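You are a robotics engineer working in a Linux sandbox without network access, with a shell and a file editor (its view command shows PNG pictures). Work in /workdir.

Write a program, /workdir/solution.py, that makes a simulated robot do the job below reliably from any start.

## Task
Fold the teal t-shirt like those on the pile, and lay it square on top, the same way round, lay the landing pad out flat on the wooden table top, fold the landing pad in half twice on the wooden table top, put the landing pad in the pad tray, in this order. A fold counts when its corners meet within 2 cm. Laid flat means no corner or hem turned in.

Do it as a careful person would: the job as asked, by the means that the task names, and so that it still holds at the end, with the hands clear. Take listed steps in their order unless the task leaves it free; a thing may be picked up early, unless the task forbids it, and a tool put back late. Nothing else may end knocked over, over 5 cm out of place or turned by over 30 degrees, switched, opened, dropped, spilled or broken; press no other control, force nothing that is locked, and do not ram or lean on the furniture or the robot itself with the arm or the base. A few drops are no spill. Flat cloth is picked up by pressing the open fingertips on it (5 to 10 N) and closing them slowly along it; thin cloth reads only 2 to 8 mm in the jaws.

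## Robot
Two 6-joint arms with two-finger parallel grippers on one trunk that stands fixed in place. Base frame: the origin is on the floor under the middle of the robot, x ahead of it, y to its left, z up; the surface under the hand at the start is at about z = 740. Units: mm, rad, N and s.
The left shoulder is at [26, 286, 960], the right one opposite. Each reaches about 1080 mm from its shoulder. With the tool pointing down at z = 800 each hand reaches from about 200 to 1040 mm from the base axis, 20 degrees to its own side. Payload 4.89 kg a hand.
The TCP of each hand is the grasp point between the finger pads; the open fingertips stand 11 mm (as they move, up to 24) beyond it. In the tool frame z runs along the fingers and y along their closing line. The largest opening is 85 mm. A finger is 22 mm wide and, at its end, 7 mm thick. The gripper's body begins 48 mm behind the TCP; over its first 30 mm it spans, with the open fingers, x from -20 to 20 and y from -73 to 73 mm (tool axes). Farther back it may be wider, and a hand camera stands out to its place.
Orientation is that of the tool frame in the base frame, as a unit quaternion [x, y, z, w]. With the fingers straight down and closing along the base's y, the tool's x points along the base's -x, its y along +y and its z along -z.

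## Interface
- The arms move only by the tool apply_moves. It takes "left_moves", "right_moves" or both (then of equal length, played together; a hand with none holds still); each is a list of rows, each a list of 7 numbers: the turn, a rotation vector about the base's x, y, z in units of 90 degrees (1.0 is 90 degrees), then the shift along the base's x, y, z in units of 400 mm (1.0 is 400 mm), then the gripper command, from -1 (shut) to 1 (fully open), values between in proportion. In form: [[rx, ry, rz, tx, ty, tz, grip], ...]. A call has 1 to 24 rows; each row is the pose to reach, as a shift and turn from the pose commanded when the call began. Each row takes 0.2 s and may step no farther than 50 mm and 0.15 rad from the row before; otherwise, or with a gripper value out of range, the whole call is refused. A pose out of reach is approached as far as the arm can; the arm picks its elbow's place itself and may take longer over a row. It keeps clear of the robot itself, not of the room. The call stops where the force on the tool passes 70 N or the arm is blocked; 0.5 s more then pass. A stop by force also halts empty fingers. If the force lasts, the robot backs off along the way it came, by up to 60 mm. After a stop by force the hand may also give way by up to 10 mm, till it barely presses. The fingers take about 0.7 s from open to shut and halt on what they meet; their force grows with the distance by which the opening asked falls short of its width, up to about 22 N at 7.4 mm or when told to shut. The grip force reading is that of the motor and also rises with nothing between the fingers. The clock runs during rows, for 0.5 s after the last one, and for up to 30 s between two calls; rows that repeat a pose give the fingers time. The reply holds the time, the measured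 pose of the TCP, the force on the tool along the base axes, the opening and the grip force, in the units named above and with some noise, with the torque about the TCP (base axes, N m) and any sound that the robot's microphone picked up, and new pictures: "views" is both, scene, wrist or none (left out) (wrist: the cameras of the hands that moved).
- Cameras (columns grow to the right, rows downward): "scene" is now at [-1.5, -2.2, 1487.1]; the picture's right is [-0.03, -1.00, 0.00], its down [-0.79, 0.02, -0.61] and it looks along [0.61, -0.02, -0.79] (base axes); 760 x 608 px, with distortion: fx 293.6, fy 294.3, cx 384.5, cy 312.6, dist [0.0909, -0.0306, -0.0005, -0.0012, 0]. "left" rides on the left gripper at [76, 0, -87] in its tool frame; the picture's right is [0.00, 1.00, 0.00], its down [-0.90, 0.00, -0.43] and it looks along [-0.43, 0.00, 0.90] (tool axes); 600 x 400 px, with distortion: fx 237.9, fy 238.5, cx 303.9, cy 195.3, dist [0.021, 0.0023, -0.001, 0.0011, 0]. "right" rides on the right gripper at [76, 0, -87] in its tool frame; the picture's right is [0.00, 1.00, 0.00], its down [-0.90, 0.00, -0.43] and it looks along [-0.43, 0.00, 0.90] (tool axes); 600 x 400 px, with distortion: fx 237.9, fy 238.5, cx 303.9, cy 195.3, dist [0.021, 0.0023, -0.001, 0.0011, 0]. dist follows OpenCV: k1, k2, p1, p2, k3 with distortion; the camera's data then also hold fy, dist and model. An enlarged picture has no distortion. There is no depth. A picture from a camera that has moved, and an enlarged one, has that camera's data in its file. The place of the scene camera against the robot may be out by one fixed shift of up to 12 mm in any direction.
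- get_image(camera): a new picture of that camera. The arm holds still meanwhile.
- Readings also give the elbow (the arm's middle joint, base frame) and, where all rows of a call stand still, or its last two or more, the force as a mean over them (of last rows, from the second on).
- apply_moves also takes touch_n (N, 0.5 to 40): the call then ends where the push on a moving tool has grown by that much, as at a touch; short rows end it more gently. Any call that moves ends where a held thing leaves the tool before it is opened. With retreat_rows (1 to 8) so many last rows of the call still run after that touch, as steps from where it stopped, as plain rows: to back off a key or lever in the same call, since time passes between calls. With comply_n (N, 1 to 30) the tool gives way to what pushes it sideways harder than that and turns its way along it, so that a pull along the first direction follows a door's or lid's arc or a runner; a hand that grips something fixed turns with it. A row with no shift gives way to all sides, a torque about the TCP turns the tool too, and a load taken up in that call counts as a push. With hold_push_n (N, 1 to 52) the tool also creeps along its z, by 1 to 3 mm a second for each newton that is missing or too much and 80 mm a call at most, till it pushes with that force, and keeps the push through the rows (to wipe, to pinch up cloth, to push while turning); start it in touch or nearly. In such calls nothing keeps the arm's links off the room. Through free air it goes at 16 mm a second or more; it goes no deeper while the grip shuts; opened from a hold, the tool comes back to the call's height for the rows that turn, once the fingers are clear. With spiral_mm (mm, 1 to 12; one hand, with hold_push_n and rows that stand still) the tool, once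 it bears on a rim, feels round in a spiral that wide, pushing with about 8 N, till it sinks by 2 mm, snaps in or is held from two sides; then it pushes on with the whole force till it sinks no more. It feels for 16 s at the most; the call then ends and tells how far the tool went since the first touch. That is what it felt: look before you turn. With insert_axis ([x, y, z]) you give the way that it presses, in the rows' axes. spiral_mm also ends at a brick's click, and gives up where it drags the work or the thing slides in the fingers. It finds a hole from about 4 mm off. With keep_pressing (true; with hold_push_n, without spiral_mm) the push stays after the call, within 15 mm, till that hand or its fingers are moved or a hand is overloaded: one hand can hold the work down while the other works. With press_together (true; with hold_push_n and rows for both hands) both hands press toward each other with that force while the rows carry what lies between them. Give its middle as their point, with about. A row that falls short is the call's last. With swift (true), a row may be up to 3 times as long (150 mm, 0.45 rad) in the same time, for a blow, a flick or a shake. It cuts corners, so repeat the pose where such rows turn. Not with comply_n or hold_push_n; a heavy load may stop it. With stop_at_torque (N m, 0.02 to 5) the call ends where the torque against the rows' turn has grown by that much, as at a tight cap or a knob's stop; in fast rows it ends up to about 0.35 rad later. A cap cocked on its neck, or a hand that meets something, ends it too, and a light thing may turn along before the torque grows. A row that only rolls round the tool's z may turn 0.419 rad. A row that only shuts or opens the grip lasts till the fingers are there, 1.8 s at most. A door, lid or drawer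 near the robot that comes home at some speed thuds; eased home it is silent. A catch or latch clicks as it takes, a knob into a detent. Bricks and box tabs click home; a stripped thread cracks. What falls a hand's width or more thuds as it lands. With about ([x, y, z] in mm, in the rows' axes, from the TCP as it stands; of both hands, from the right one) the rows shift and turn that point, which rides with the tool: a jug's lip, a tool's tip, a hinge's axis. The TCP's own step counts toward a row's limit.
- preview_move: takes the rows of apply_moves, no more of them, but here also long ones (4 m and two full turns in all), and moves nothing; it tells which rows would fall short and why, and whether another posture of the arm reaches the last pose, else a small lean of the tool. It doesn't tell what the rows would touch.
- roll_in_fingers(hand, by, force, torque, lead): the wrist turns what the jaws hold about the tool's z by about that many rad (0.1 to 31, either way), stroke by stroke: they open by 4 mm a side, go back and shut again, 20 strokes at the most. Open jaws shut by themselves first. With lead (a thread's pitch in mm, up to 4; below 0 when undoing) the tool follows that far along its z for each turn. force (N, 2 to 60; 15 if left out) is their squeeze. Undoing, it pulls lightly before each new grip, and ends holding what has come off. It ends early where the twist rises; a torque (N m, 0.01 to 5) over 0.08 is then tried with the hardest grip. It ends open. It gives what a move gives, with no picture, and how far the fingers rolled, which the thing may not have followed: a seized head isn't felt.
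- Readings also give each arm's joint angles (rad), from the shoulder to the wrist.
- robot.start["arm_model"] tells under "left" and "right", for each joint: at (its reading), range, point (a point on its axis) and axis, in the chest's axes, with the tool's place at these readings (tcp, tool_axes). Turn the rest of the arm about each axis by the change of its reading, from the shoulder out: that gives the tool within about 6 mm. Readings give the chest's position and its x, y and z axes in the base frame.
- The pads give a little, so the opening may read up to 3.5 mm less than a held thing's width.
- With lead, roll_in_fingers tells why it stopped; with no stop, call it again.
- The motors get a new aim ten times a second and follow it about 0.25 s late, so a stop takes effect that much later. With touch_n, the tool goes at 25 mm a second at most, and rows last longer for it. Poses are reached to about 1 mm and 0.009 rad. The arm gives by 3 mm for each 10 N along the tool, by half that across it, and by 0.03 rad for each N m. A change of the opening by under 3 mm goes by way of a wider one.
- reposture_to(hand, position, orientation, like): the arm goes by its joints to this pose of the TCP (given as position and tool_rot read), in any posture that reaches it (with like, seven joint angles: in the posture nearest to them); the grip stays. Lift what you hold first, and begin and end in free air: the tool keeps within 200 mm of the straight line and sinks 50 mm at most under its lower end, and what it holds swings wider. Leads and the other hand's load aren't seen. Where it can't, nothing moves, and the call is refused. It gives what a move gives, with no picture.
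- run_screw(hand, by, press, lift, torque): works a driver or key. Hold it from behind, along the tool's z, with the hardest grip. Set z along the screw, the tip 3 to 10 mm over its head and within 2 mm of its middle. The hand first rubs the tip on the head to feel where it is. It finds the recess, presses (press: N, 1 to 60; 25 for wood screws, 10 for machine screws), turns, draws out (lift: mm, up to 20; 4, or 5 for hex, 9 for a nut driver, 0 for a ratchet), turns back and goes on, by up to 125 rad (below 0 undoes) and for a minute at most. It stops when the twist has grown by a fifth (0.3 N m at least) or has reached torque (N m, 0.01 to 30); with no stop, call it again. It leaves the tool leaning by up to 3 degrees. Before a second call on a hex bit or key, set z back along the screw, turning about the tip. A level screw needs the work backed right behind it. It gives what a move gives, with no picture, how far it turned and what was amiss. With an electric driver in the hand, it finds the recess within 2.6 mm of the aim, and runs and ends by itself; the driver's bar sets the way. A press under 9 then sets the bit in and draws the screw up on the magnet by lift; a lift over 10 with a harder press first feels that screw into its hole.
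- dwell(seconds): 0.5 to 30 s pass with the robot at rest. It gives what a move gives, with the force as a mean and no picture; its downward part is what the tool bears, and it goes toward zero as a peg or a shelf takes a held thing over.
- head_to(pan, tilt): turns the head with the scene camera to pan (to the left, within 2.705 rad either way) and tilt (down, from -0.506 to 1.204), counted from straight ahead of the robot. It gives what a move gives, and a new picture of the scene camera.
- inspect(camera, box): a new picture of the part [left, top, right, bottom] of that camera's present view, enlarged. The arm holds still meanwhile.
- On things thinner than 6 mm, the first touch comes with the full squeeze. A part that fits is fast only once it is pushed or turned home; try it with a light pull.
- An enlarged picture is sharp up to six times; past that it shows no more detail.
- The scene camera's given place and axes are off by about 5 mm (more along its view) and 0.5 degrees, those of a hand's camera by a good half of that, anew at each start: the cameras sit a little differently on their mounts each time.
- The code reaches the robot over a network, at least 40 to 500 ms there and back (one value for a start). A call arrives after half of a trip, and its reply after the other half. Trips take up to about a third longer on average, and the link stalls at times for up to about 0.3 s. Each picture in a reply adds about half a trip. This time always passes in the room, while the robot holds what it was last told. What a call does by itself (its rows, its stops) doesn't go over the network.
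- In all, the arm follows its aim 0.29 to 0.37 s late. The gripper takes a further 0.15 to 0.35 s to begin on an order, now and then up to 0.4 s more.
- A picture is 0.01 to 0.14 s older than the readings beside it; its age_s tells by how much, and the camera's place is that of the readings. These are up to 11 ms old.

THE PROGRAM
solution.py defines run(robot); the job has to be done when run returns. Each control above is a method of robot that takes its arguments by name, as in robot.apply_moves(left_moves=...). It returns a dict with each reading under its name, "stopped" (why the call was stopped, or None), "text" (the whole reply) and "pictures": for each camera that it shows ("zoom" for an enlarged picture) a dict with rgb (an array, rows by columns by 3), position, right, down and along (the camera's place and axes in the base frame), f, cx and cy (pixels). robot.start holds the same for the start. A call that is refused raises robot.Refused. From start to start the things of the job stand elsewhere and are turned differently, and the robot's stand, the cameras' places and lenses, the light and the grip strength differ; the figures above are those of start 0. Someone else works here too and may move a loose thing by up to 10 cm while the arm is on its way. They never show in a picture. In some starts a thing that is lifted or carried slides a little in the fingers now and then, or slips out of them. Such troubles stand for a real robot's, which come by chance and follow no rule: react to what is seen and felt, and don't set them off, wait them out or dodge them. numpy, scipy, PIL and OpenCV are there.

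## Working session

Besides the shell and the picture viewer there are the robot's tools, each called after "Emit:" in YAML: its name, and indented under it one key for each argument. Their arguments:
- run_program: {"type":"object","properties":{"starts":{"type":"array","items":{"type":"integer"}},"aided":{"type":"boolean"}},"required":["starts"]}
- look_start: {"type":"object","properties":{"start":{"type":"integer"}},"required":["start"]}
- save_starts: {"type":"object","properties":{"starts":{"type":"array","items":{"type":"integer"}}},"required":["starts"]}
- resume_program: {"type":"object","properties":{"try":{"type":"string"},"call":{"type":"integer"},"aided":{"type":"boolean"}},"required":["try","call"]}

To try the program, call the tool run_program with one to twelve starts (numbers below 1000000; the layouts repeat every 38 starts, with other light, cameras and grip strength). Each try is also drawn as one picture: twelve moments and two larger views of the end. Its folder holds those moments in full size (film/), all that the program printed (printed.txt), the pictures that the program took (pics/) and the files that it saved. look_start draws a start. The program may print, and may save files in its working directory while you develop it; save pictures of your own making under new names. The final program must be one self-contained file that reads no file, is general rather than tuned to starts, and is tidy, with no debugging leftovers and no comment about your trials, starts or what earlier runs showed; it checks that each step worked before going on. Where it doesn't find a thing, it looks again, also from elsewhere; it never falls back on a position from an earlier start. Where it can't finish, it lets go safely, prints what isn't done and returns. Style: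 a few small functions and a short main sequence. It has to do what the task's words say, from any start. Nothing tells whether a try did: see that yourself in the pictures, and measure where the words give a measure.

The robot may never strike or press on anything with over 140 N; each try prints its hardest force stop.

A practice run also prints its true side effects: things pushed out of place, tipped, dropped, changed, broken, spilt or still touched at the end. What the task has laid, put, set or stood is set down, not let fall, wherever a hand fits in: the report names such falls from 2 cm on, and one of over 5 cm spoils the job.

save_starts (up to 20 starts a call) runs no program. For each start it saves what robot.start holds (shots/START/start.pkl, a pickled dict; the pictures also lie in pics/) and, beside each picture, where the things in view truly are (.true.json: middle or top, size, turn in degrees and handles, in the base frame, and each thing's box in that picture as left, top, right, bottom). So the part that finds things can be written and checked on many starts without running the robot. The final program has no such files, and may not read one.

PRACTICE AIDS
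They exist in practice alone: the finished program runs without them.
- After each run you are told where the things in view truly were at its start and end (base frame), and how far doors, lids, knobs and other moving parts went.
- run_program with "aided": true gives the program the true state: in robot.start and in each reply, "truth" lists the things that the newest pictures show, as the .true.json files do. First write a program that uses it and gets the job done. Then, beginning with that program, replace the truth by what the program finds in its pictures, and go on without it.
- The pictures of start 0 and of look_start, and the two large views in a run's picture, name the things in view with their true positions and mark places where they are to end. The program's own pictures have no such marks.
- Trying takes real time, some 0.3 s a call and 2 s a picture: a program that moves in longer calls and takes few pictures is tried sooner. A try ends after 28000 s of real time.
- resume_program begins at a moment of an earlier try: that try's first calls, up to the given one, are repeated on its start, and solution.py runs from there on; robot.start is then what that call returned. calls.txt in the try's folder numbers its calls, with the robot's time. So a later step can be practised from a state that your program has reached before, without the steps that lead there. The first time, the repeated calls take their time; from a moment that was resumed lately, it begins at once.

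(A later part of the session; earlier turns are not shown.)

View /workdir/my/mm.png

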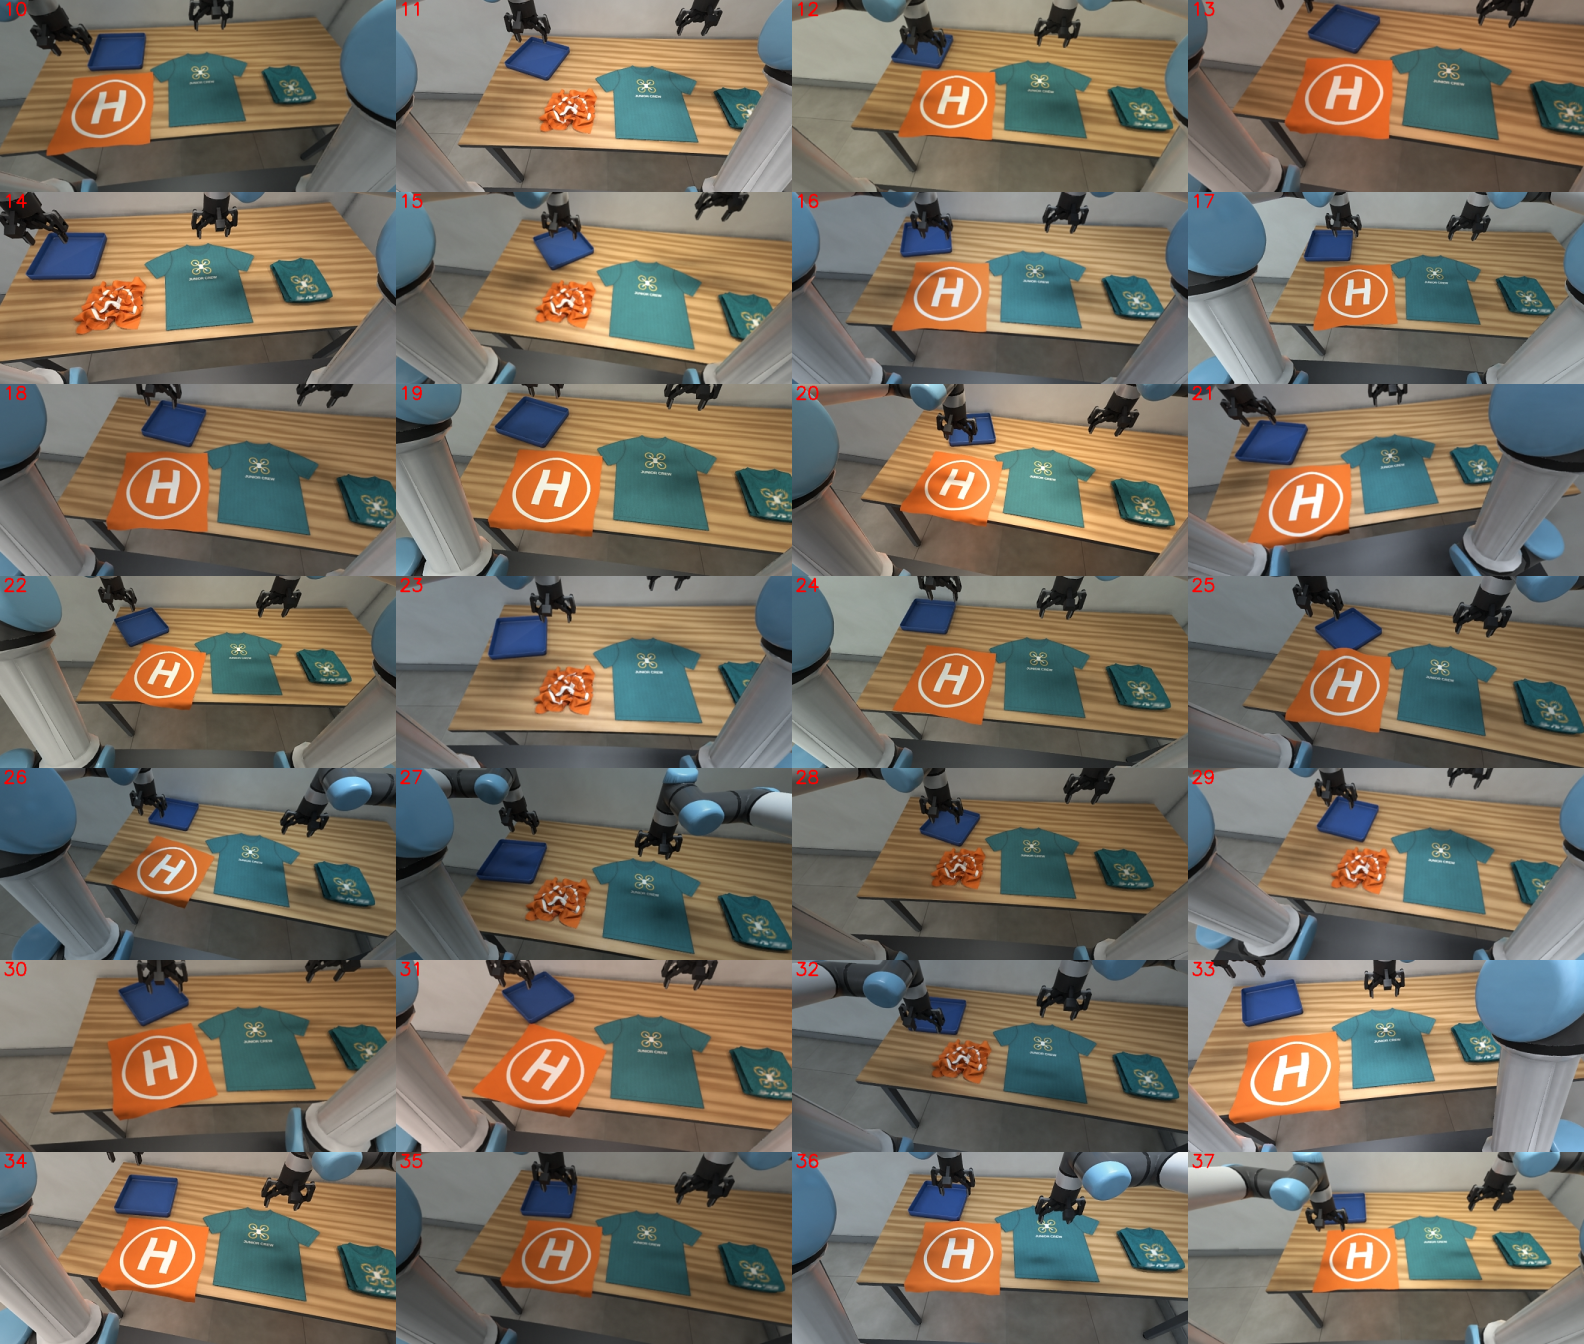

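```bash
cd /workdir; mkdir -p dev; cat > dev/base.py <<'E'
import pickle, time
import cv2
import numpy as np
from scipy.spatial.transform import Rotation as Rot

HANDS = ("left", "right")
DOWN = Rot.from_quat([0, 1, 0, 0])


def tool(yaw=0.0, lean=(0, 0, 0)):
    return Rot.from_rotvec(lean) * Rot.from_euler("z", yaw) * DOWN


class Bot:
    def __init__(s, robot):
        s.r = robot
        s.last = robot.start
        s.grip = {h: (robot.start[h + "_opening"] if robot.start[h + "_opening"] > 20 else 0) for h in HANDS}
        s.n = 0

    def pos(s, h): return np.array(s.last[h + "_position"], float)
    def rot(s, h): return Rot.from_quat(s.last[h + "_tool_rot"])

    def play(s, paths, **kw):
        n = len(next(iter(paths.values())))
        for i in range(0, n, 24):
            args = {}
            for h, rows in paths.items():
                p0, r0 = s.pos(h), s.rot(h)
                args[h + "_moves"] = [[*((r * r0.inv()).as_rotvec() / (np.pi / 2)), *((np.array(p) - p0) / 400), float(np.clip(g / 42.5 - 1, -1, 1))] for p, r, g in rows[i:i + 24]]
                args[h + "_moves"] = np.array(args[h + "_moves"]).tolist()
                s.grip[h] = rows[i:i + 24][-1][2]
            s.last = s.r.apply_moves(**args, **kw)
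            if s.last["stopped"]:
                print("   stopped:", s.last["stopped"])
                break
        return s.last

    def go(s, *ways, step=45, **kw):
        """ways: dicts hand -> (pos, rot, grip), None keeps"""
        hands = [h for h in HANDS if any(h in w for w in ways)]
        cur = {h: (s.pos(h), s.rot(h), s.grip[h]) for h in hands}
        paths = {h: [] for h in hands}
        for w in ways:
            nxt = {h: tuple(c if v is None else v for c, v in zip(cur[h], w.get(h, (None,) * 3))) for h in hands}
            n = w.get("rows", 1)
            for h in hands:
                n = max(n, np.linalg.norm(np.array(nxt[h][0]) - cur[h][0]) / w.get("step", step), (nxt[h][1] * cur[h][1].inv()).magnitude() / 0.13)
            n = int(np.ceil(n))
            for h in hands:
                (p0, r0, g0), (p1, r1, g1) = cur[h], nxt[h]
                rv = (r1 * r0.inv()).as_rotvec()
                for t in np.arange(1, n + 1) / n:
                    paths[h].append((np.array(p0) + t * (np.array(p1) - p0), Rot.from_rotvec(t * rv) * r0, g0 + t * (g1 - g0)))
            cur = nxt
        return s.play(paths, **kw)

    def say(s, tag=""):
        L = s.last
        print(tag, "t=%.1f" % L["time_s"], *["%s %s F%s o%.1f g%.1f" % (h[0], L[h + "_position"], L[h + "_wrist_force"], L[h + "_opening"], L[h + "_grip_force"]) for h in HANDS])

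    def pic(s, cam, name=None, box=None):
        r = s.r.inspect(camera=cam, box=box) if box else s.r.get_image(camera=cam)
        p = r["pictures"]["zoom" if box else cam]
        s.n += 1
        name = "%02d_%s" % (s.n, name or cam)
        pickle.dump(p, open(name + ".pkl", "wb"))
        cv2.imwrite(name + ".png", p["rgb"][:, :, ::-1])
        for o in r.get("truth", []) if isinstance(r.get("truth"), list) else (r.get("truth") or {}).get("things", []):
            if "corners" in o: print("   ", name, o)
        return p
E
cat > dev/e1.py <<'E'
def run(robot):
    b = Bot(robot)
    t0 = time.time()
    print(robot.start.get("truth"))
    b.pic("scene", "pilez", [550, 260, 680, 364])
    b.go({"right": ((600, -705, 950), tool(0, (0, 0.44, 0)), 85)})
    b.pic("right", "piletop")
    b.go({"right": ((550, -520, 830), tool(-np.pi / 2, (-0.5, 0, 0)), 85)})
    b.say("side")
    b.pic("right", "pileside")
    b.go({"right": ((550, -520, 900), tool(), 85)}, {"right": ((400, -705, 850), tool(0, (0, -0.4, 0)), 85)})
    b.pic("right", "pilenear")
    print("wall", time.time() - t0)
    b.go({"right": ((780, -420, 900), tool(), 50), "left": ((780, -180, 900), tool(), 50)})
    b.say("over")
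    b.pic("scene")
    b.go({"right": ((780, -420, 775), tool(), 50), "left": ((780, -180, 775), tool(), 50)})
    b.say("low")
    r = b.go({"right": (None, None, 50), "left": (None, None, 50), "rows": 8}, hold_push_n=7)
    b.say("push"); print(r["text"])
    b.pic("right")
    r = b.go({"right": (None, None, 0), "left": (None, None, 0), "rows": 10}, hold_push_n=7)
    b.say("shut"); print(r["text"])
    b.pic("right")
    b.go({"right": ((780, -420, 900), None, 0), "left": ((780, -180, 900), None, 0)}, step=25)
    b.say("up")
    b.pic("right"); b.pic("scene")
    b.go({"right": ((740, -420, 1250), None, 0), "left": ((740, -180, 1250), None, 0)}, step=30)
    b.say("up")
    b.pic("scene")
    b.go({"right": ((860, -420, 1220), None, 0), "left": ((860, -180, 1220), None, 0)}, step=30)
    b.say("far")
    b.go({"right": ((800, -420, 1080), None, 0), "left": ((800, -180, 1080), None, 0)},
         {"right": ((420, -420, 775), None, 0), "left": ((420, -180, 775), None, 0)}, step=30)
    b.say("laid")
    b.pic("scene")
    b.go({"right": (None, None, 40), "left": (None, None, 40), "rows": 3}, {"right": ((420, -420, 900), None, 40), "left": ((420, -180, 900), None, 40)},
         {"right": ((600, -450, 1100), None, 85), "left": ((600, 150, 1100), None, 85)})
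    b.pic("scene"); b.pic("right")
    print("wall", time.time() - t0)
E
cat dev/base.py dev/e1.py > solution.py
```

```text
(no output)
```

Emit:
run_program:
  starts: [0]
  aided: true

```text
start 0: the program crashed; ended at 37 s after 22 calls; force stops 0; side effects: crew tee is still touched; picture: runs/003_start0/film.png
truly, at the start (base frame, mm): teal t-shirt middle [606.0, -300.0, 742.0], its own corners (two of the hem, then the upper outer ends) [[375.0, -133.0, 742.0], [375.0, -467.0, 742.0], [721.0, -552.0, 743.0], [721.0, -48.0, 743.0]], the middle of its top edge [809.0, -300.0, 742.0], 100% lying open; landing pad middle [520.0, 118.0, 741.0], its own corners [[302.0, 285.0, 731.0], [355.0, -93.0, 741.0], [729.0, -45.0, 744.0], [675.0, 334.0, 741.0]], 100% lying open; wooden table top top [705.0, -300.0, 740.0], turned -90.0 degrees; pad tray top [910.0, 336.0, 744.0], turned -171.0 degrees; folded teal t-shirt middle [545.0, -705.0, 771.0], turned -89.0 degrees; folded teal t-shirt middle [555.0, -701.0, 750.0], turned -91.0 degrees
truly, at the end (base frame, mm): teal t-shirt middle [661.0, -313.0, 786.0], its own corners (two of the hem, then the upper outer ends) [[451.0, -153.0, 742.0], [446.0, -487.0, 742.0], [790.0, -432.0, 777.0], [802.0, -99.0, 767.0]], the middle of its top edge [806.0, -304.0, 882.0], 77% lying open; landing pad middle [520.0, 118.0, 741.0], its own corners [[302.0, 285.0, 731.0], [355.0, -93.0, 741.0], [730.0, -44.0, 741.0], [675.0, 334.0, 741.0]], 100% lying open; wooden table top top [705.0, -300.0, 740.0], turned -90.0 degrees; pad tray top [910.0, 336.0, 744.0], turned -171.0 degrees; folded teal t-shirt middle [545.0, -705.0, 771.0], turned -89.0 degrees; folded teal t-shirt middle [555.0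, -701.0, 750.0], turned -91.0 degrees
.0, 742.0], [388.0, -463.0, 742.0], [751.0, -527.0, 741.0], [759.0, -73.0, 742.0]], 'lies_open': 0.99, 'neck': [808.0, -307.0, 799.0]}
    09_scene {'name': 'landing pad', 'centre': [520.0, 118.0, 741.0], 'corners': [[302.0, 285.0, 731.0], [355.0, -93.0, 741.0], [730.0, -44.0, 741.0], [675.0, 334.0, 741.0]], 'top_z': 743.0, 'own_corners': [[302.0, 285.0, 731.0], [355.0, -93.0, 741.0], [730.0, -44.0, 741.0], [675.0, 334.0, 741.0]], 'lies_open': 1.0}
up t=34.2 l [766.3, -170.2, 855.4] F[0.1, -0.6, -0.2] o1.9 g21.0 r [773.5, -420.1, 883.2] F[0.1, 1.0, -0.9] o4.9 g3.2
    10_scene {'name': 'teal t-shirt', 'centre': [636.0, -304.0, 769.0], 'corners': [[418.0, -134.0, 742.0], [405.0, -467.0, 742.0], [772.0, -483.0, 742.0], [782.0, -87.0, 743.0]], 'top_z': 868.0, 'own_corners': [[418.0, -134.0, 742.0], [405.0, -467.0, 742.0], [776.0, -472.0, 743.0], [788.0, -97.0, 748.0]], 'lies_open': 0.88, 'neck': [802.0, -307.0, 847.0]}
    10_scene {'name': 'landing pad', 'centre': [520.0, 118.0, 741.0], 'corners': [[302.0, 285.0, 731.0], [355.0, -93.0, 741.0], [730.0, -44.0, 741.0], [675.0, 334.0, 741.0]], 'top_z': 743.0, 'own_corners': [[302.0, 285.0, 731.0], [355.0, -93.0, 741.0], [730.0, -44.0, 741.0], [675.0, 334.0, 741.0]], 'lies_open': 1.0}
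far t=35.6 l [767.1, -169.2, 864.5] F[-0.2, -0.6, 1.4] o1.9 g21.7 r [780.9, -419.9, 909.0] F[0.4, 0.8, -0.6] o4.9 g3.0
Traceback (most recent call last):
  File "solution.py", line 104, in run
    b.go({"right": ((800, -420, 1080), None, 0), "left": ((800, -180, 1080), None, 0)},
    ~~~~^^^^^^^^^^^^^^^^^^^^^^^^^^^^^^^^^^^^^^^^^^^^^^^^^^^^^^^^^^^^^^^^^^^^^^^^^^^^^^^
  File "solution.py", line 56, in go
    return s.play(paths, **kw)
           ~~~~~~^^^^^^^^^^^^^
  File "solution.py", line 33, in play
    s.last = s.r.apply_moves(**args, **kw)
             ~~~~~~~~~~~~~~~^^^^^^^^^^^^^^
Refused: row 1 steps farther than a row can; nothing moved
```

```bash
cd /workdir; ls runs runs/003_start0 runs/003_start0/*/; cat runs/003_start0/calls.txt | cut -c1-200; grep -v "'name'" runs/003_start0/printed.txt | cut -c1-300
```

```text
runs:
003_start0

runs/003_start0:
01_pilez.pkl
01_pilez.png
02_piletop.pkl
02_piletop.png
03_pileside.pkl
03_pileside.png
04_pilenear.pkl
04_pilenear.png
05_scene.pkl
05_scene.png
06_right.pkl
06_right.png
07_right.pkl
07_right.png
08_right.pkl
08_right.png
09_scene.pkl
09_scene.png
10_scene.pkl
10_scene.png
calls.txt
film
film.png
pics
printed.txt
solution.py

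runs/003_start0/film/:
00_0s.png
01_6s.png
02_6s.png
03_11s.png
04_15s.png
05_15s.png
06_30s.png
07_30s.png
08_33s.png
09_34s.png
10_34s.png
11_37s.png

runs/003_start0/pics/:
000_left.json
000_left.png
000_right.json
000_right.png
000_scene.json
000_scene.png
001_zoom.json
001_zoom.png
003_right.json
003_right.png
006_right.json
006_right.png
008_right.json
008_right.png
011_scene.json
011_scene.png
014_right.json
014_right.png
017_right.json
017_right.png
019_right.json
019_right.png
020_scene.json
020_scene.png
022_scene.json
022_scene.png
1 0.1 s inspect
2 2.5 s apply_moves
3 2.6 s get_image
4 6.3 s apply_moves
5 6.5 s get_image
6 11.2 s apply_moves
7 11.4 s get_image
8 14.6 s apply_moves
9 14.8 s get_image
10 16.3 s apply_moves
11 18.7 s apply_moves
12 18.9 s get_image
13 30.2 s apply_moves
14 30.4 s get_image
15 32.4 s apply_moves
16 32.6 s get_image
17 32.9 s get_image
18 34.2 s apply_moves
19 34.4 s get_image
20 35.6 s apply_moves
21 36.5 s apply_moves
side t=6.3 l [537.5, 159.2, 1047.7] F[1.4, -0.7, 0.4] o85.3 g0.2 r [548.7, -518.9, 830.0] F[-0.2, -0.5, -0.9] o85.1 g0.1
wall 7.970834493637085
over t=14.6 l [760.6, -154.9, 908.7] F[-0.3, 0.2, 0.1] o50.4 g0.1 r [781.3, -418.0, 900.0] F[0.2, -0.1, 0.1] o50.4 g0.1
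low t=16.3 l [768.9, -164.8, 841.6] F[-0.2, 1.2, -0.5] o50.4 g0.1 r [778.6, -417.5, 807.1] F[0.2, -0.3, 0.5] o50.4 g0.1
push t=18.7 l [769.3, -165.2, 818.2] F[0.0, 0.0, 0.3] o50.4 g0.0 r [778.5, -417.3, 783.1] F[0.0, 0.5, 0.2] o50.4 g0.1
time_s: 18.7
left_position: [769.3, -165.2, 818.2]
left_tool_rot: [-0.002, 1.0, -0.003, 0.003]
left_wrist_force: [0.0, 0.0, 0.3]
left_mean force: [0.3, -0.27, -0.15]
left_torque: [-0.01, 0.0, 0.0]
left_opening: 50.4
left_grip_force: 0.0
left_joint angles: [0.543, 1.37, 0.0, 0.162, 1.539, 1.569, 0.546]
left_elbow: [415.8, 198.7, 1045.2]
right_position: [778.5, -417.3, 783.1]
right_tool_rot: [-0.003, 1.0, -0.003, 0.001]
right_wrist_force: [0.0, 0.5, 0.2]
right_mean force: [0.23, -0.11, -0.01]
right_torque: [-0.03, -0.01, -0.02]
right_opening: 50.4
right_grip_force: 0.1
right_joint angles: [-0.182, 0.77, 0.0, 1.461, 2.232, 1.576, -0.188]
right_elbow: [352.9, -466.8, 1266.3]
left joints allow a turn about the tool's z of: [3.491, -2.443]
right joints allow a turn about the tool's z of: [3.142, -2.793]
chest position: [0.0, -0.2, 960.2]
chest axes: [[1.0, 0.0, 0.0], [0.0, 1.0, 0.0], [0.0, 0.0, 1.0]]
head pan, tilt: [-0.026, 0.909]
shut t=30.2 l [769.9, -166.0, 766.4] F[-0.6, -2.0, 6.8] o4.9 g3.0 r [778.9, -417.0, 766.2] F[-1.1, 1.9, 7.6] o5.3 g3.9
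time_s: 30.2
left_position: [769.9, -166.0, 766.4]
left_tool_rot: [0.004, 1.0, -0.003, 0.004]
left_wrist_force: [-0.6, -2.0, 6.8]
left_mean force: [-0.49, -0.81, 4.82]
left_torque: [-0.05, 0.06, 0.0]
left_opening: 4.9
left_grip_force: 3.0
left_joint angles: [0.543, 1.386, 0.0, 0.264, 1.66, 1.569, 0.538]
left_elbow: [411.7, 201.6, 1038.7]
right_position: [778.9, -417.0, 766.2]
right_tool_rot: [-0.002, 1.0, -0.001, 0.001]
right_wrist_force: [-1.1, 1.9, 7.6]
right_mean force: [-0.31, 1.53, 6.49]
right_torque: [0.07, 0.1, 0.03]
right_opening: 5.3
right_grip_force: 3.9
right_joint angles: [-0.183, 0.798, 0.0, 1.463, 2.26, 1.573, -0.187]
right_elbow: [362.3, -464.0, 1256.8]
left joints allow a turn about the tool's z of: [3.491, -2.443]
right joints allow a turn about the tool's z of: [3.142, -2.793]
chest position: [-0.4, -0.1, 960.2]
chest axes: [[1.0, 0.0, 0.0004], [0.0, 1.0, -0.0002], [-0.0004, 0.0002, 1.0]]
head pan, tilt: [-0.026, 0.909]
up t=32.4 l [771.5, -169.0, 817.6] F[-0.6, -0.8, 0.5] o1.9 g21.6 r [779.3, -419.3, 829.7] F[-0.5, 0.7, 0.3] o4.9 g3.1
up t=34.2 l [766.3, -170.2, 855.4] F[0.1, -0.6, -0.2] o1.9 g21.0 r [773.5, -420.1, 883.2] F[0.1, 1.0, -0.9] o4.9 g3.2
far t=35.6 l [767.1, -169.2, 864.5] F[-0.2, -0.6, 1.4] o1.9 g21.7 r [780.9, -419.9, 909.0] F[0.4, 0.8, -0.6] o4.9 g3.0
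Traceback (most recent call last):
  File "solution.py", line 104, in run
    b.go({"right": ((800, -420, 1080), None, 0), "left": ((800, -180, 1080), None, 0)},
    ~~~~^^^^^^^^^^^^^^^^^^^^^^^^^^^^^^^^^^^^^^^^^^^^^^^^^^^^^^^^^^^^^^^^^^^^^^^^^^^^^^^
  File "solution.py", line 56, in go
    return s.play(paths, **kw)
           ~~~~~~^^^^^^^^^^^^^
  File "solution.py", line 33, in play
    s.last = s.r.apply_moves(**args, **kw)
             ~~~~~~~~~~~~~~~^^^^^^^^^^^^^^
Refused: row 1 steps farther than a row can; nothing moved
```

View /workdir/runs/003_start0/film.png

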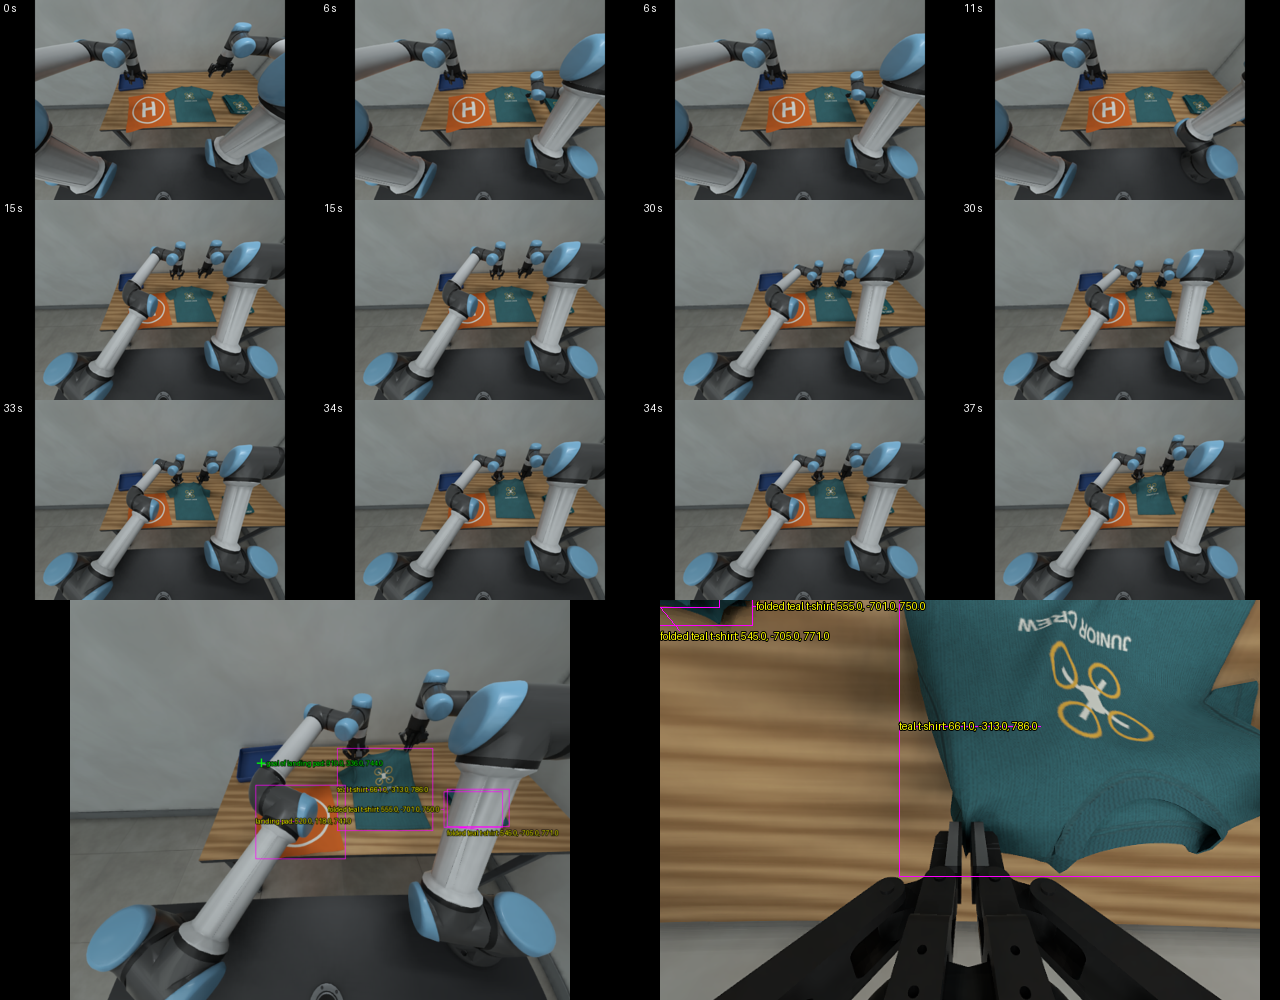

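```bash
cd /workdir; cat > tools/mont.py <<'E'
import sys,cv2,numpy as np
out=sys.argv[1]; cols=int(sys.argv[2]); w=int(sys.argv[3]); fs=sys.argv[4:]
ims=[]
for f in fs:
    im=cv2.imread(f); s=w/im.shape[1]; im=cv2.resize(im,(w,int(im.shape[0]*s)),interpolation=cv2.INTER_AREA if s<1 else cv2.INTER_CUBIC)
    cv2.putText(im,'/'.join(f.split('/')[-2:])[:-4],(4,14),0,.45,(0,255,255),1); ims.append(im)
rows=[]
for k in range(0,len(ims),cols):
    r=ims[k:k+cols]; H=max(i.shape[0] for i in r)
    r=[np.pad(i,((0,H-i.shape[0]),(0,0),(0,0))) for i in r]+[np.zeros((H,w,3),np.uint8)]*(cols-len(r))
    rows.append(np.hstack(r))
cv2.imwrite(out,np.vstack(rows))
E
R=runs/003_start0; python3 tools/mont.py my/a.png 2 700 $R/0[1-4]*.png $R/07*.png $R/08*.png
```

```text
(no output)
```

View /workdir/my/a.png

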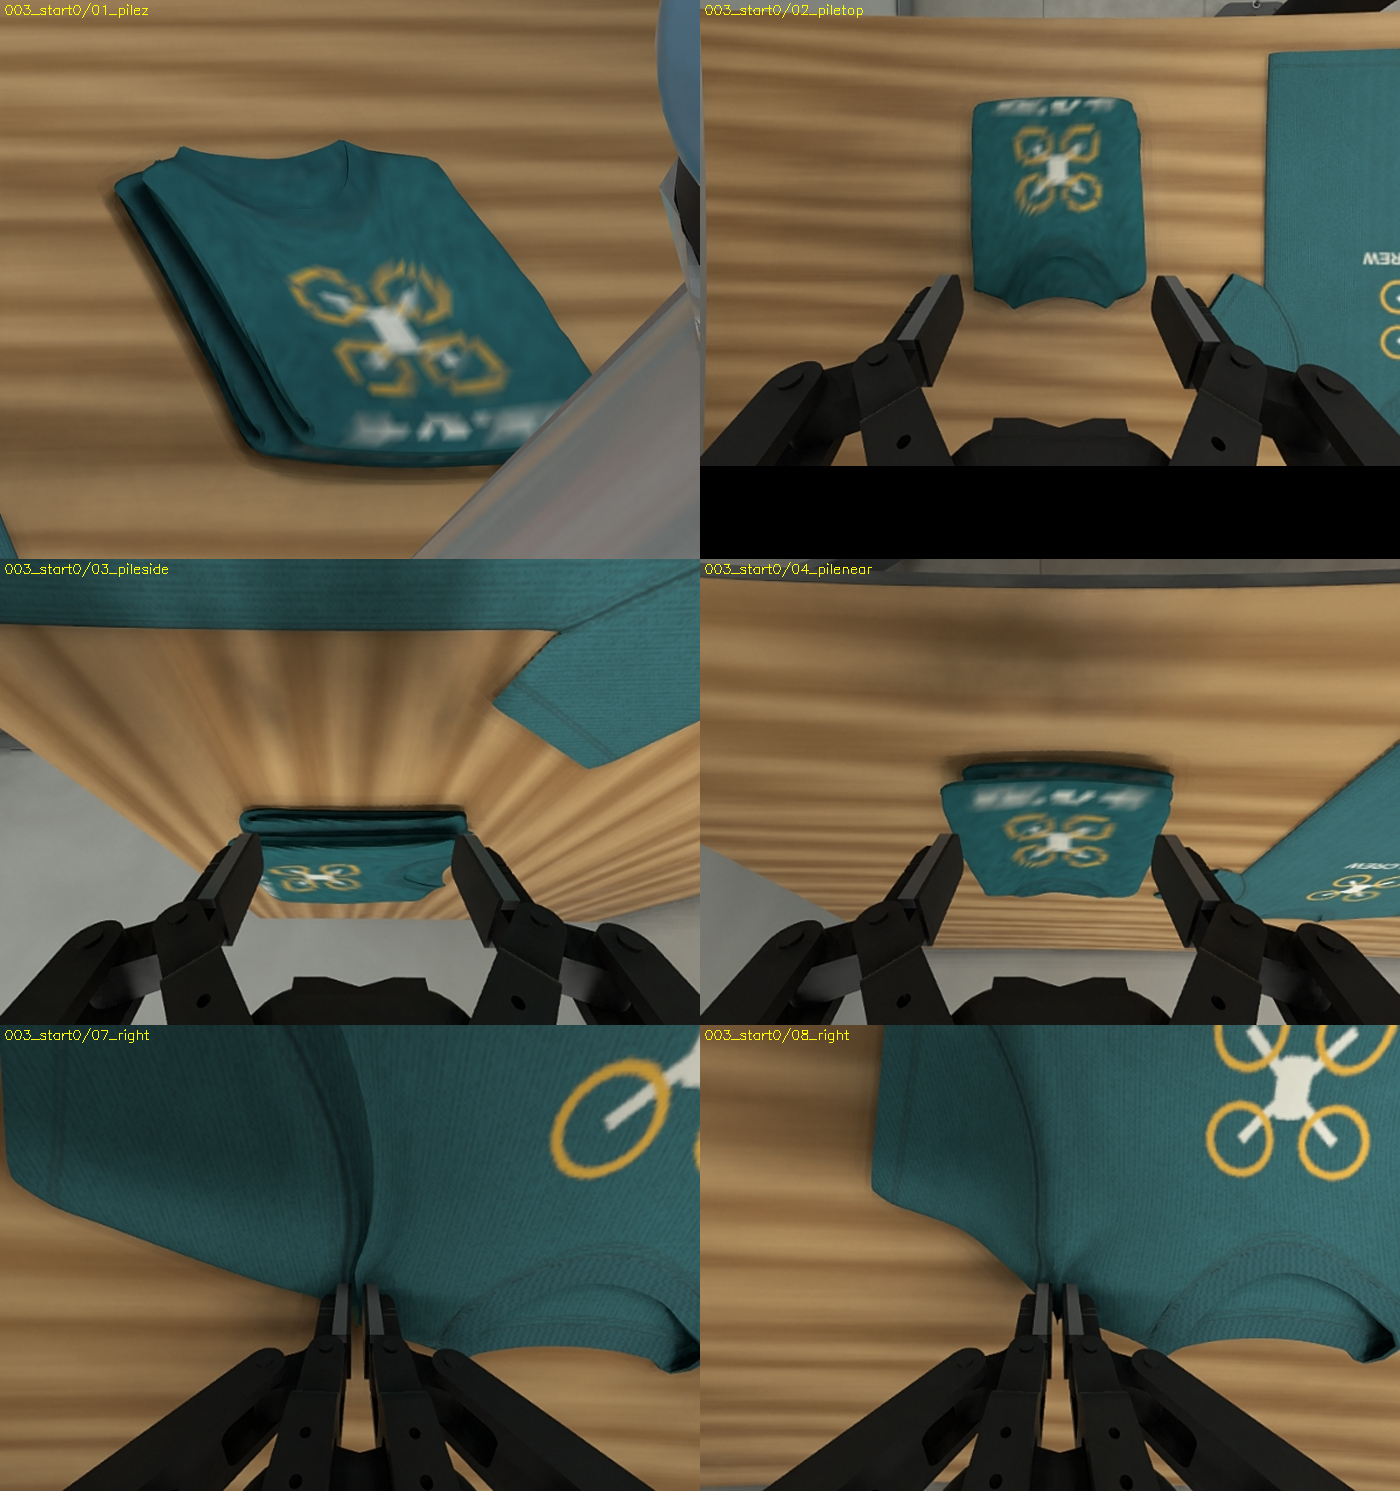

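```bash
cd /workdir; cat > dev/base.py <<'E'
import pickle, time
import cv2
import numpy as np
from scipy.spatial.transform import Rotation as Rot

HANDS = ("left", "right")
SIDE = {"left": 1, "right": -1}
DOWN = Rot.from_quat([0, 1, 0, 0])
TABLE = 740.0
T0 = time.time()
A = lambda *v: np.array(v, float)
STD = ("time_s", "left_", "right_", "chest", "head", "left joints", "right joints")


def tool(yaw=0.0, lean=(0, 0, 0)):
    return Rot.from_rotvec(lean) * Rot.from_euler("z", yaw) * DOWN


def tip(o):
    return 24.0 - 13.0 * (o / 85.0) ** 2.3


def stretch(h, p, r):
    z = r.apply([0, 0, 1])
    w = np.array(p, float) - 242 * z - A(60, 420 * SIDE[h], 960)
    pan = np.arctan2(w[1], w[0]) + SIDE[h] * np.arcsin(min(1, 134 / np.hypot(*w[:2])))
    out, n = A(np.cos(pan), np.sin(pan), 0), A(-np.sin(pan), np.cos(pan), 0)
    a = np.cross(z, n); a /= np.linalg.norm(a)
    q = w - 100 * a
    return np.hypot(q @ out, q[2])


def leaned(h, p, r, lim=790):
    d = A(p[0] - 60, p[1] - 420 * SIDE[h], 0); d /= np.linalg.norm(d)
    for a in np.arange(0, 1.0, 0.02):
        q = Rot.from_rotvec(np.cross(d, [0, 0, 1]) * a) * r
        if stretch(h, p, q) < lim: break
    return q


class Bot:
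    def __init__(s, robot):
        s.r = robot
        s.last = robot.start
        s.grip = {h: (robot.start[h + "_opening"] if robot.start[h + "_opening"] > 20 else 0) for h in HANDS}
        s.n = 0
        s.truth = {}
        s.note(robot.start)

    def note(s, r, name=""):
        t = r.get("truth") or []
        for o in t if isinstance(t, list) else t.get("things", []):
            if o["name"].startswith("folded") and o["centre"][2] < 760: continue
            s.truth.setdefault(o["name"], {}).update(o)
            if "corners" in o and s.truth.get("_" + o["name"]) != o["own_corners"]:
                s.truth["_" + o["name"]] = o["own_corners"]
                print("   ", name, o["name"], str([o["own_corners"], o.get("neck"), o["top_z"], o["lies_open"]]).replace(".0,", ",").replace(".0]", "]"))

    def pos(s, h): return np.array(s.last[h + "_position"], float)
    def rot(s, h): return Rot.from_quat(s.last[h + "_tool_rot"])

    def play(s, paths, **kw):
        n = len(next(iter(paths.values())))
        for i in range(0, n, 24):
            args = {}
            for h, rows in paths.items():
                p0, r0 = s.pos(h), s.rot(h)
                args[h + "_moves"] = np.array([[*((r * r0.inv()).as_rotvec() / (np.pi / 2)), *((np.array(p) - p0) / 400), float(np.clip(g / 42.5 - 1, -1, 1))] for p, r, g in rows[i:i + 24]]).tolist()
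                s.grip[h] = rows[i:i + 24][-1][2]
            s.last = s.r.apply_moves(**args, **kw)
            for l in s.last["text"].split("\n"):
                if not l.startswith(STD): print("   !", l[:300])
            short = max(np.linalg.norm(s.pos(h) - rows[i:i + 24][-1][0]) for h, rows in paths.items())
            if s.last["stopped"] or (short > 6 and not kw):
                print("   stopped:", s.last["stopped"], "short", short)
                break
        return s.last

    def go(s, *ways, step=42, **kw):
        hands = [h for h in HANDS if any(h in w for w in ways)]
        cur = {h: (s.pos(h), s.rot(h), s.grip[h]) for h in hands}
        paths = {h: [] for h in hands}
        for w in ways:
            nxt = {h: tuple(c if v is None else v for c, v in zip(cur[h], w.get(h, (None,) * 3))) for h in hands}
            n = w.get("rows", 1)
            for h in hands:
                if h in w and w[h][0] is not None:
                    nxt[h] = (nxt[h][0], leaned(h, nxt[h][0], nxt[h][1]), nxt[h][2])
                n = max(n, np.linalg.norm(np.array(nxt[h][0]) - cur[h][0]) / w.get("step", step), (nxt[h][1] * cur[h][1].inv()).magnitude() / 0.125)
            n = int(np.ceil(n))
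            for h in hands:
                (p0, r0, g0), (p1, r1, g1) = cur[h], nxt[h]
                rv = (r1 * r0.inv()).as_rotvec()
                for t in np.arange(1, n + 1) / n:
                    paths[h].append((np.array(p0) + t * (np.array(p1) - p0), Rot.from_rotvec(t * rv) * r0, g0 + t * (g1 - g0)))
            cur = nxt
        return s.play(paths, **kw)

    def say(s, tag=""):
        L = s.last
        print(tag, "t=%.1f w=%.0f" % (L["time_s"], time.time() - T0), *["%s %s F%s o%.1f g%.1f" % (h[0], np.round(L[h + "_position"]).astype(int), np.round(L[h + "_wrist_force"]).astype(int), L[h + "_opening"], L[h + "_grip_force"]) for h in HANDS], flush=True)

    def pic(s, cam, name=None, box=None):
        r = s.r.inspect(camera=cam, box=box) if box else s.r.get_image(camera=cam)
        p = r["pictures"]["zoom" if box else cam]
        s.n += 1
        name = "%02d_%s" % (s.n, name or cam)
        pickle.dump(p, open(name + ".pkl", "wb"))
        cv2.imwrite(name + ".png", p["rgb"][:, :, ::-1])
        s.note(r, name)
        return p

    def zoom(s, name, at, w=260):
        c = s.cam if hasattr(s, "cam") else s.r.get_image(camera="scene")["pictures"]["scene"]
        s.cam = c
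        d = np.array(at, float) - c["position"]
        u = c["cx"] + c["f"] * (d @ c["right"]) / (d @ c["along"]); v = c["cy"] + c["f"] * (d @ c["down"]) / (d @ c["along"])
        u = np.clip(u, w / 2, 760 - w / 2); v = np.clip(v, w * .4, 608 - w * .4)
        return s.pic("scene", name, [int(u - w / 2), int(v - w * .4), int(u + w / 2), int(v + w * .4)])

    def pinch(s, at, o=40, push=7, top=4, hover=70):
        """at: hand -> (xy, yaw)"""
        def pose(h, up):
            p = A(*at[h][0][:2], TABLE + top + up)
            r = leaned(h, p + A(0, 0, 24), tool(at[h][1]))
            return p - r.apply([0, 0, tip(o)]), r, o
        s.go({h: pose(h, hover) for h in at}, {**{h: pose(h, 2) for h in at}, "step": 25})
        s.go({**{h: (None, None, o) for h in at}, "rows": 2}, {**{h: (None, None, 0) for h in at}, "rows": 6}, {**{h: (None, None, 0) for h in at}, "rows": 2}, hold_push_n=push)
        s.say("pinched")

    def release(s, hands=HANDS, o=35, back=(0, 0, 0)):
        s.go({**{h: (None, None, o) for h in hands}, "rows": 1}, {**{h: (None, None, o) for h in hands}, "rows": 1},
             {**{h: (s.pos(h) + A(0, 0, 25) + back, None, o) for h in hands}, "step": 15}, {h: (s.pos(h) + A(0, 0, 110) + back, None, o) for h in hands})
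        s.say("released")

    def park(s):
        s.go({"left": ((600, 420, 1050), tool(), None), "right": ((600, -560, 1050), tool(), None)})

    def arc(s, ends, height, pitch=0.0, n=10, step=30):
        st = {h: (s.pos(h), s.rot(h)) for h in ends}
        ways = []
        for t in np.arange(1, n + 1) / n:
            w = {}
            for h, e in ends.items():
                d = np.array(e) - st[h][0]
                k = (1 - np.cos(np.pi * t)) / 2
                k = 0.5 * (k + t)
                ax = np.cross(A(d[0], d[1], 0) / np.hypot(*d[:2]), [0, 0, -1])
                w[h] = (st[h][0] + k * d + A(0, 0, height * np.sin(np.pi * t)), Rot.from_rotvec(ax * pitch * t) * st[h][1], 0)
            ways.append(w)
        s.go(*ways, step=step)
        s.say("arc")
E
cat > dev/e2.py <<'E'
def flip(b, T):
    P = lambda x, y, z: T + A(x, y, z)
    b.pinch({"left": (P(-315, 135, 0), 0), "right": (P(-315, -135, 0), 0)})
    two = lambda x, z, w=122: {"left": (P(x, w, z), tool(), 0), "right": (P(x, -w, z), tool(), 0)}
    b.go(two(-290, 150), step=30); b.say("up"); b.zoom("lift", P(-150, 0, 50), 300)
    b.go(two(-230, 400), two(-300, 510), step=35); b.say("up"); b.pic("scene")
    b.go(two(-330, 490), two(-290, 430), two(-130, 290), step=35); b.pic("scene")
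    b.go(two(120, 40), step=35); b.say("down"); b.pic("scene")
    b.release(); b.park(); b.zoom("flipped", P(-100, 0, 0)); b.say("end")


def under(b, T):
    P = lambda x, y, z: T + A(x, y, z)
    for sg, hem, sh in ((1, "right", "left"), (-1, "left", "right")):
        b.pinch({hem: (P(-310, sg * 100, 0), 0), sh: (P(85, sg * 100, 0), 0)}, o=30)
        two = lambda y, z: {hem: (P(-310, sg * y, z), tool(), 0), sh: (P(85, sg * y, z), tool(), 0)}
        b.go(two(85, 100), two(25, 190), step=25); b.say("up"); b.zoom("lift", P(-100, 0, 50), 300)
        b.go(two(20, 110), two(50, 70), two(95, 32), step=20); b.say("down"); b.zoom("down", P(-100, 0, 50), 300)
        b.release(o=25); b.park(); b.zoom("side", P(-100, 0, 0)); b.say("end")


def padfold(b, T):
    C = lambda: np.array(b.truth["landing pad"]["own_corners"])
    c = C()
    b.pinch({"left": (c[3] + A(-20, -30, 0), 0), "right": (c[2] + A(-20, 45, 0), 0)}, top=2)
    b.pic("left")
    b.go({h: (b.pos(h) + A(0, 0, 10), None, 0) for h in HANDS}, {h: (b.pos(h) + A(60, 0, 10), None, 0) for h in HANDS}, {h: (b.pos(h) + A(60, 0, 2), None, 0) for h in HANDS}, step=20)
    b.say("dragged")
    b.release(); b.park(); b.zoom("flat", c.mean(0))
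    c = C()
    b.pinch({"left": (c[0] + A(15, -25, 0), 0), "right": (c[1] + A(15, 25, 0), 0)}, top=2, o=30)
    b.pic("left")
    b.arc({"left": A(*(c[3] + A(-15, -25, 0))[:2], 772), "right": A(*(c[2] + A(-15, 25, 0))[:2], 772)}, 140, 0.5)
    b.zoom("held", c.mean(0)); b.pic("left")
    b.release(); b.park(); b.zoom("fold1", c.mean(0))
    c = C()
    m = (c[2] + c[1]) / 2 + A(-90, 15, 0); e = (c[3] + c[0]) / 2 + A(-90, -15, 0)
    b.pinch({"left": (m, 0)}, top=4, o=50)
    b.pic("left")
    b.arc({"left": A(*e[:2], 778)}, 140, 0.5)
    b.zoom("held", c.mean(0)); b.pic("left")
    b.release(["left"]); b.park(); b.zoom("fold2", c.mean(0)); b.say("end")


def spread(b, T):
    c = np.array(b.truth["landing pad"]["own_corners"])
    b.zoom("heap", c.mean(0), 130)
    b.pinch({"left": (c[3] + A(-12, -12, 0), -np.pi / 4), "right": (c[1] + A(12, 12, 0), -np.pi / 4)}, top=8, o=30, hover=90)
    b.pic("left"); b.pic("right")
    m = c.mean(0) + A(60, 90, 0); m[2] = 790
    for k in (150, 170, 176):
        b.go({"left": (m + A(k, k, 0), None, 0), "right": (m - A(k, k, 0), None, 0)}, step=20); b.say("pull")
    b.zoom("pull", m)
    b.go({h: (A(*b.pos(h)[:2], 768), None, 0) for h in HANDS})
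    b.release(); b.park(); b.zoom("diag", m); b.say("end")


def run(robot):
    b = Bot(robot)
    T = np.array(b.truth["wooden table top"]["top"])
    {564: flip, 528: under, 561: padfold, 525: spread}[int(robot.start["left_position"][0])](b, T)
E
cat dev/base.py dev/e2.py > solution.py
```

```text
(no output)
```

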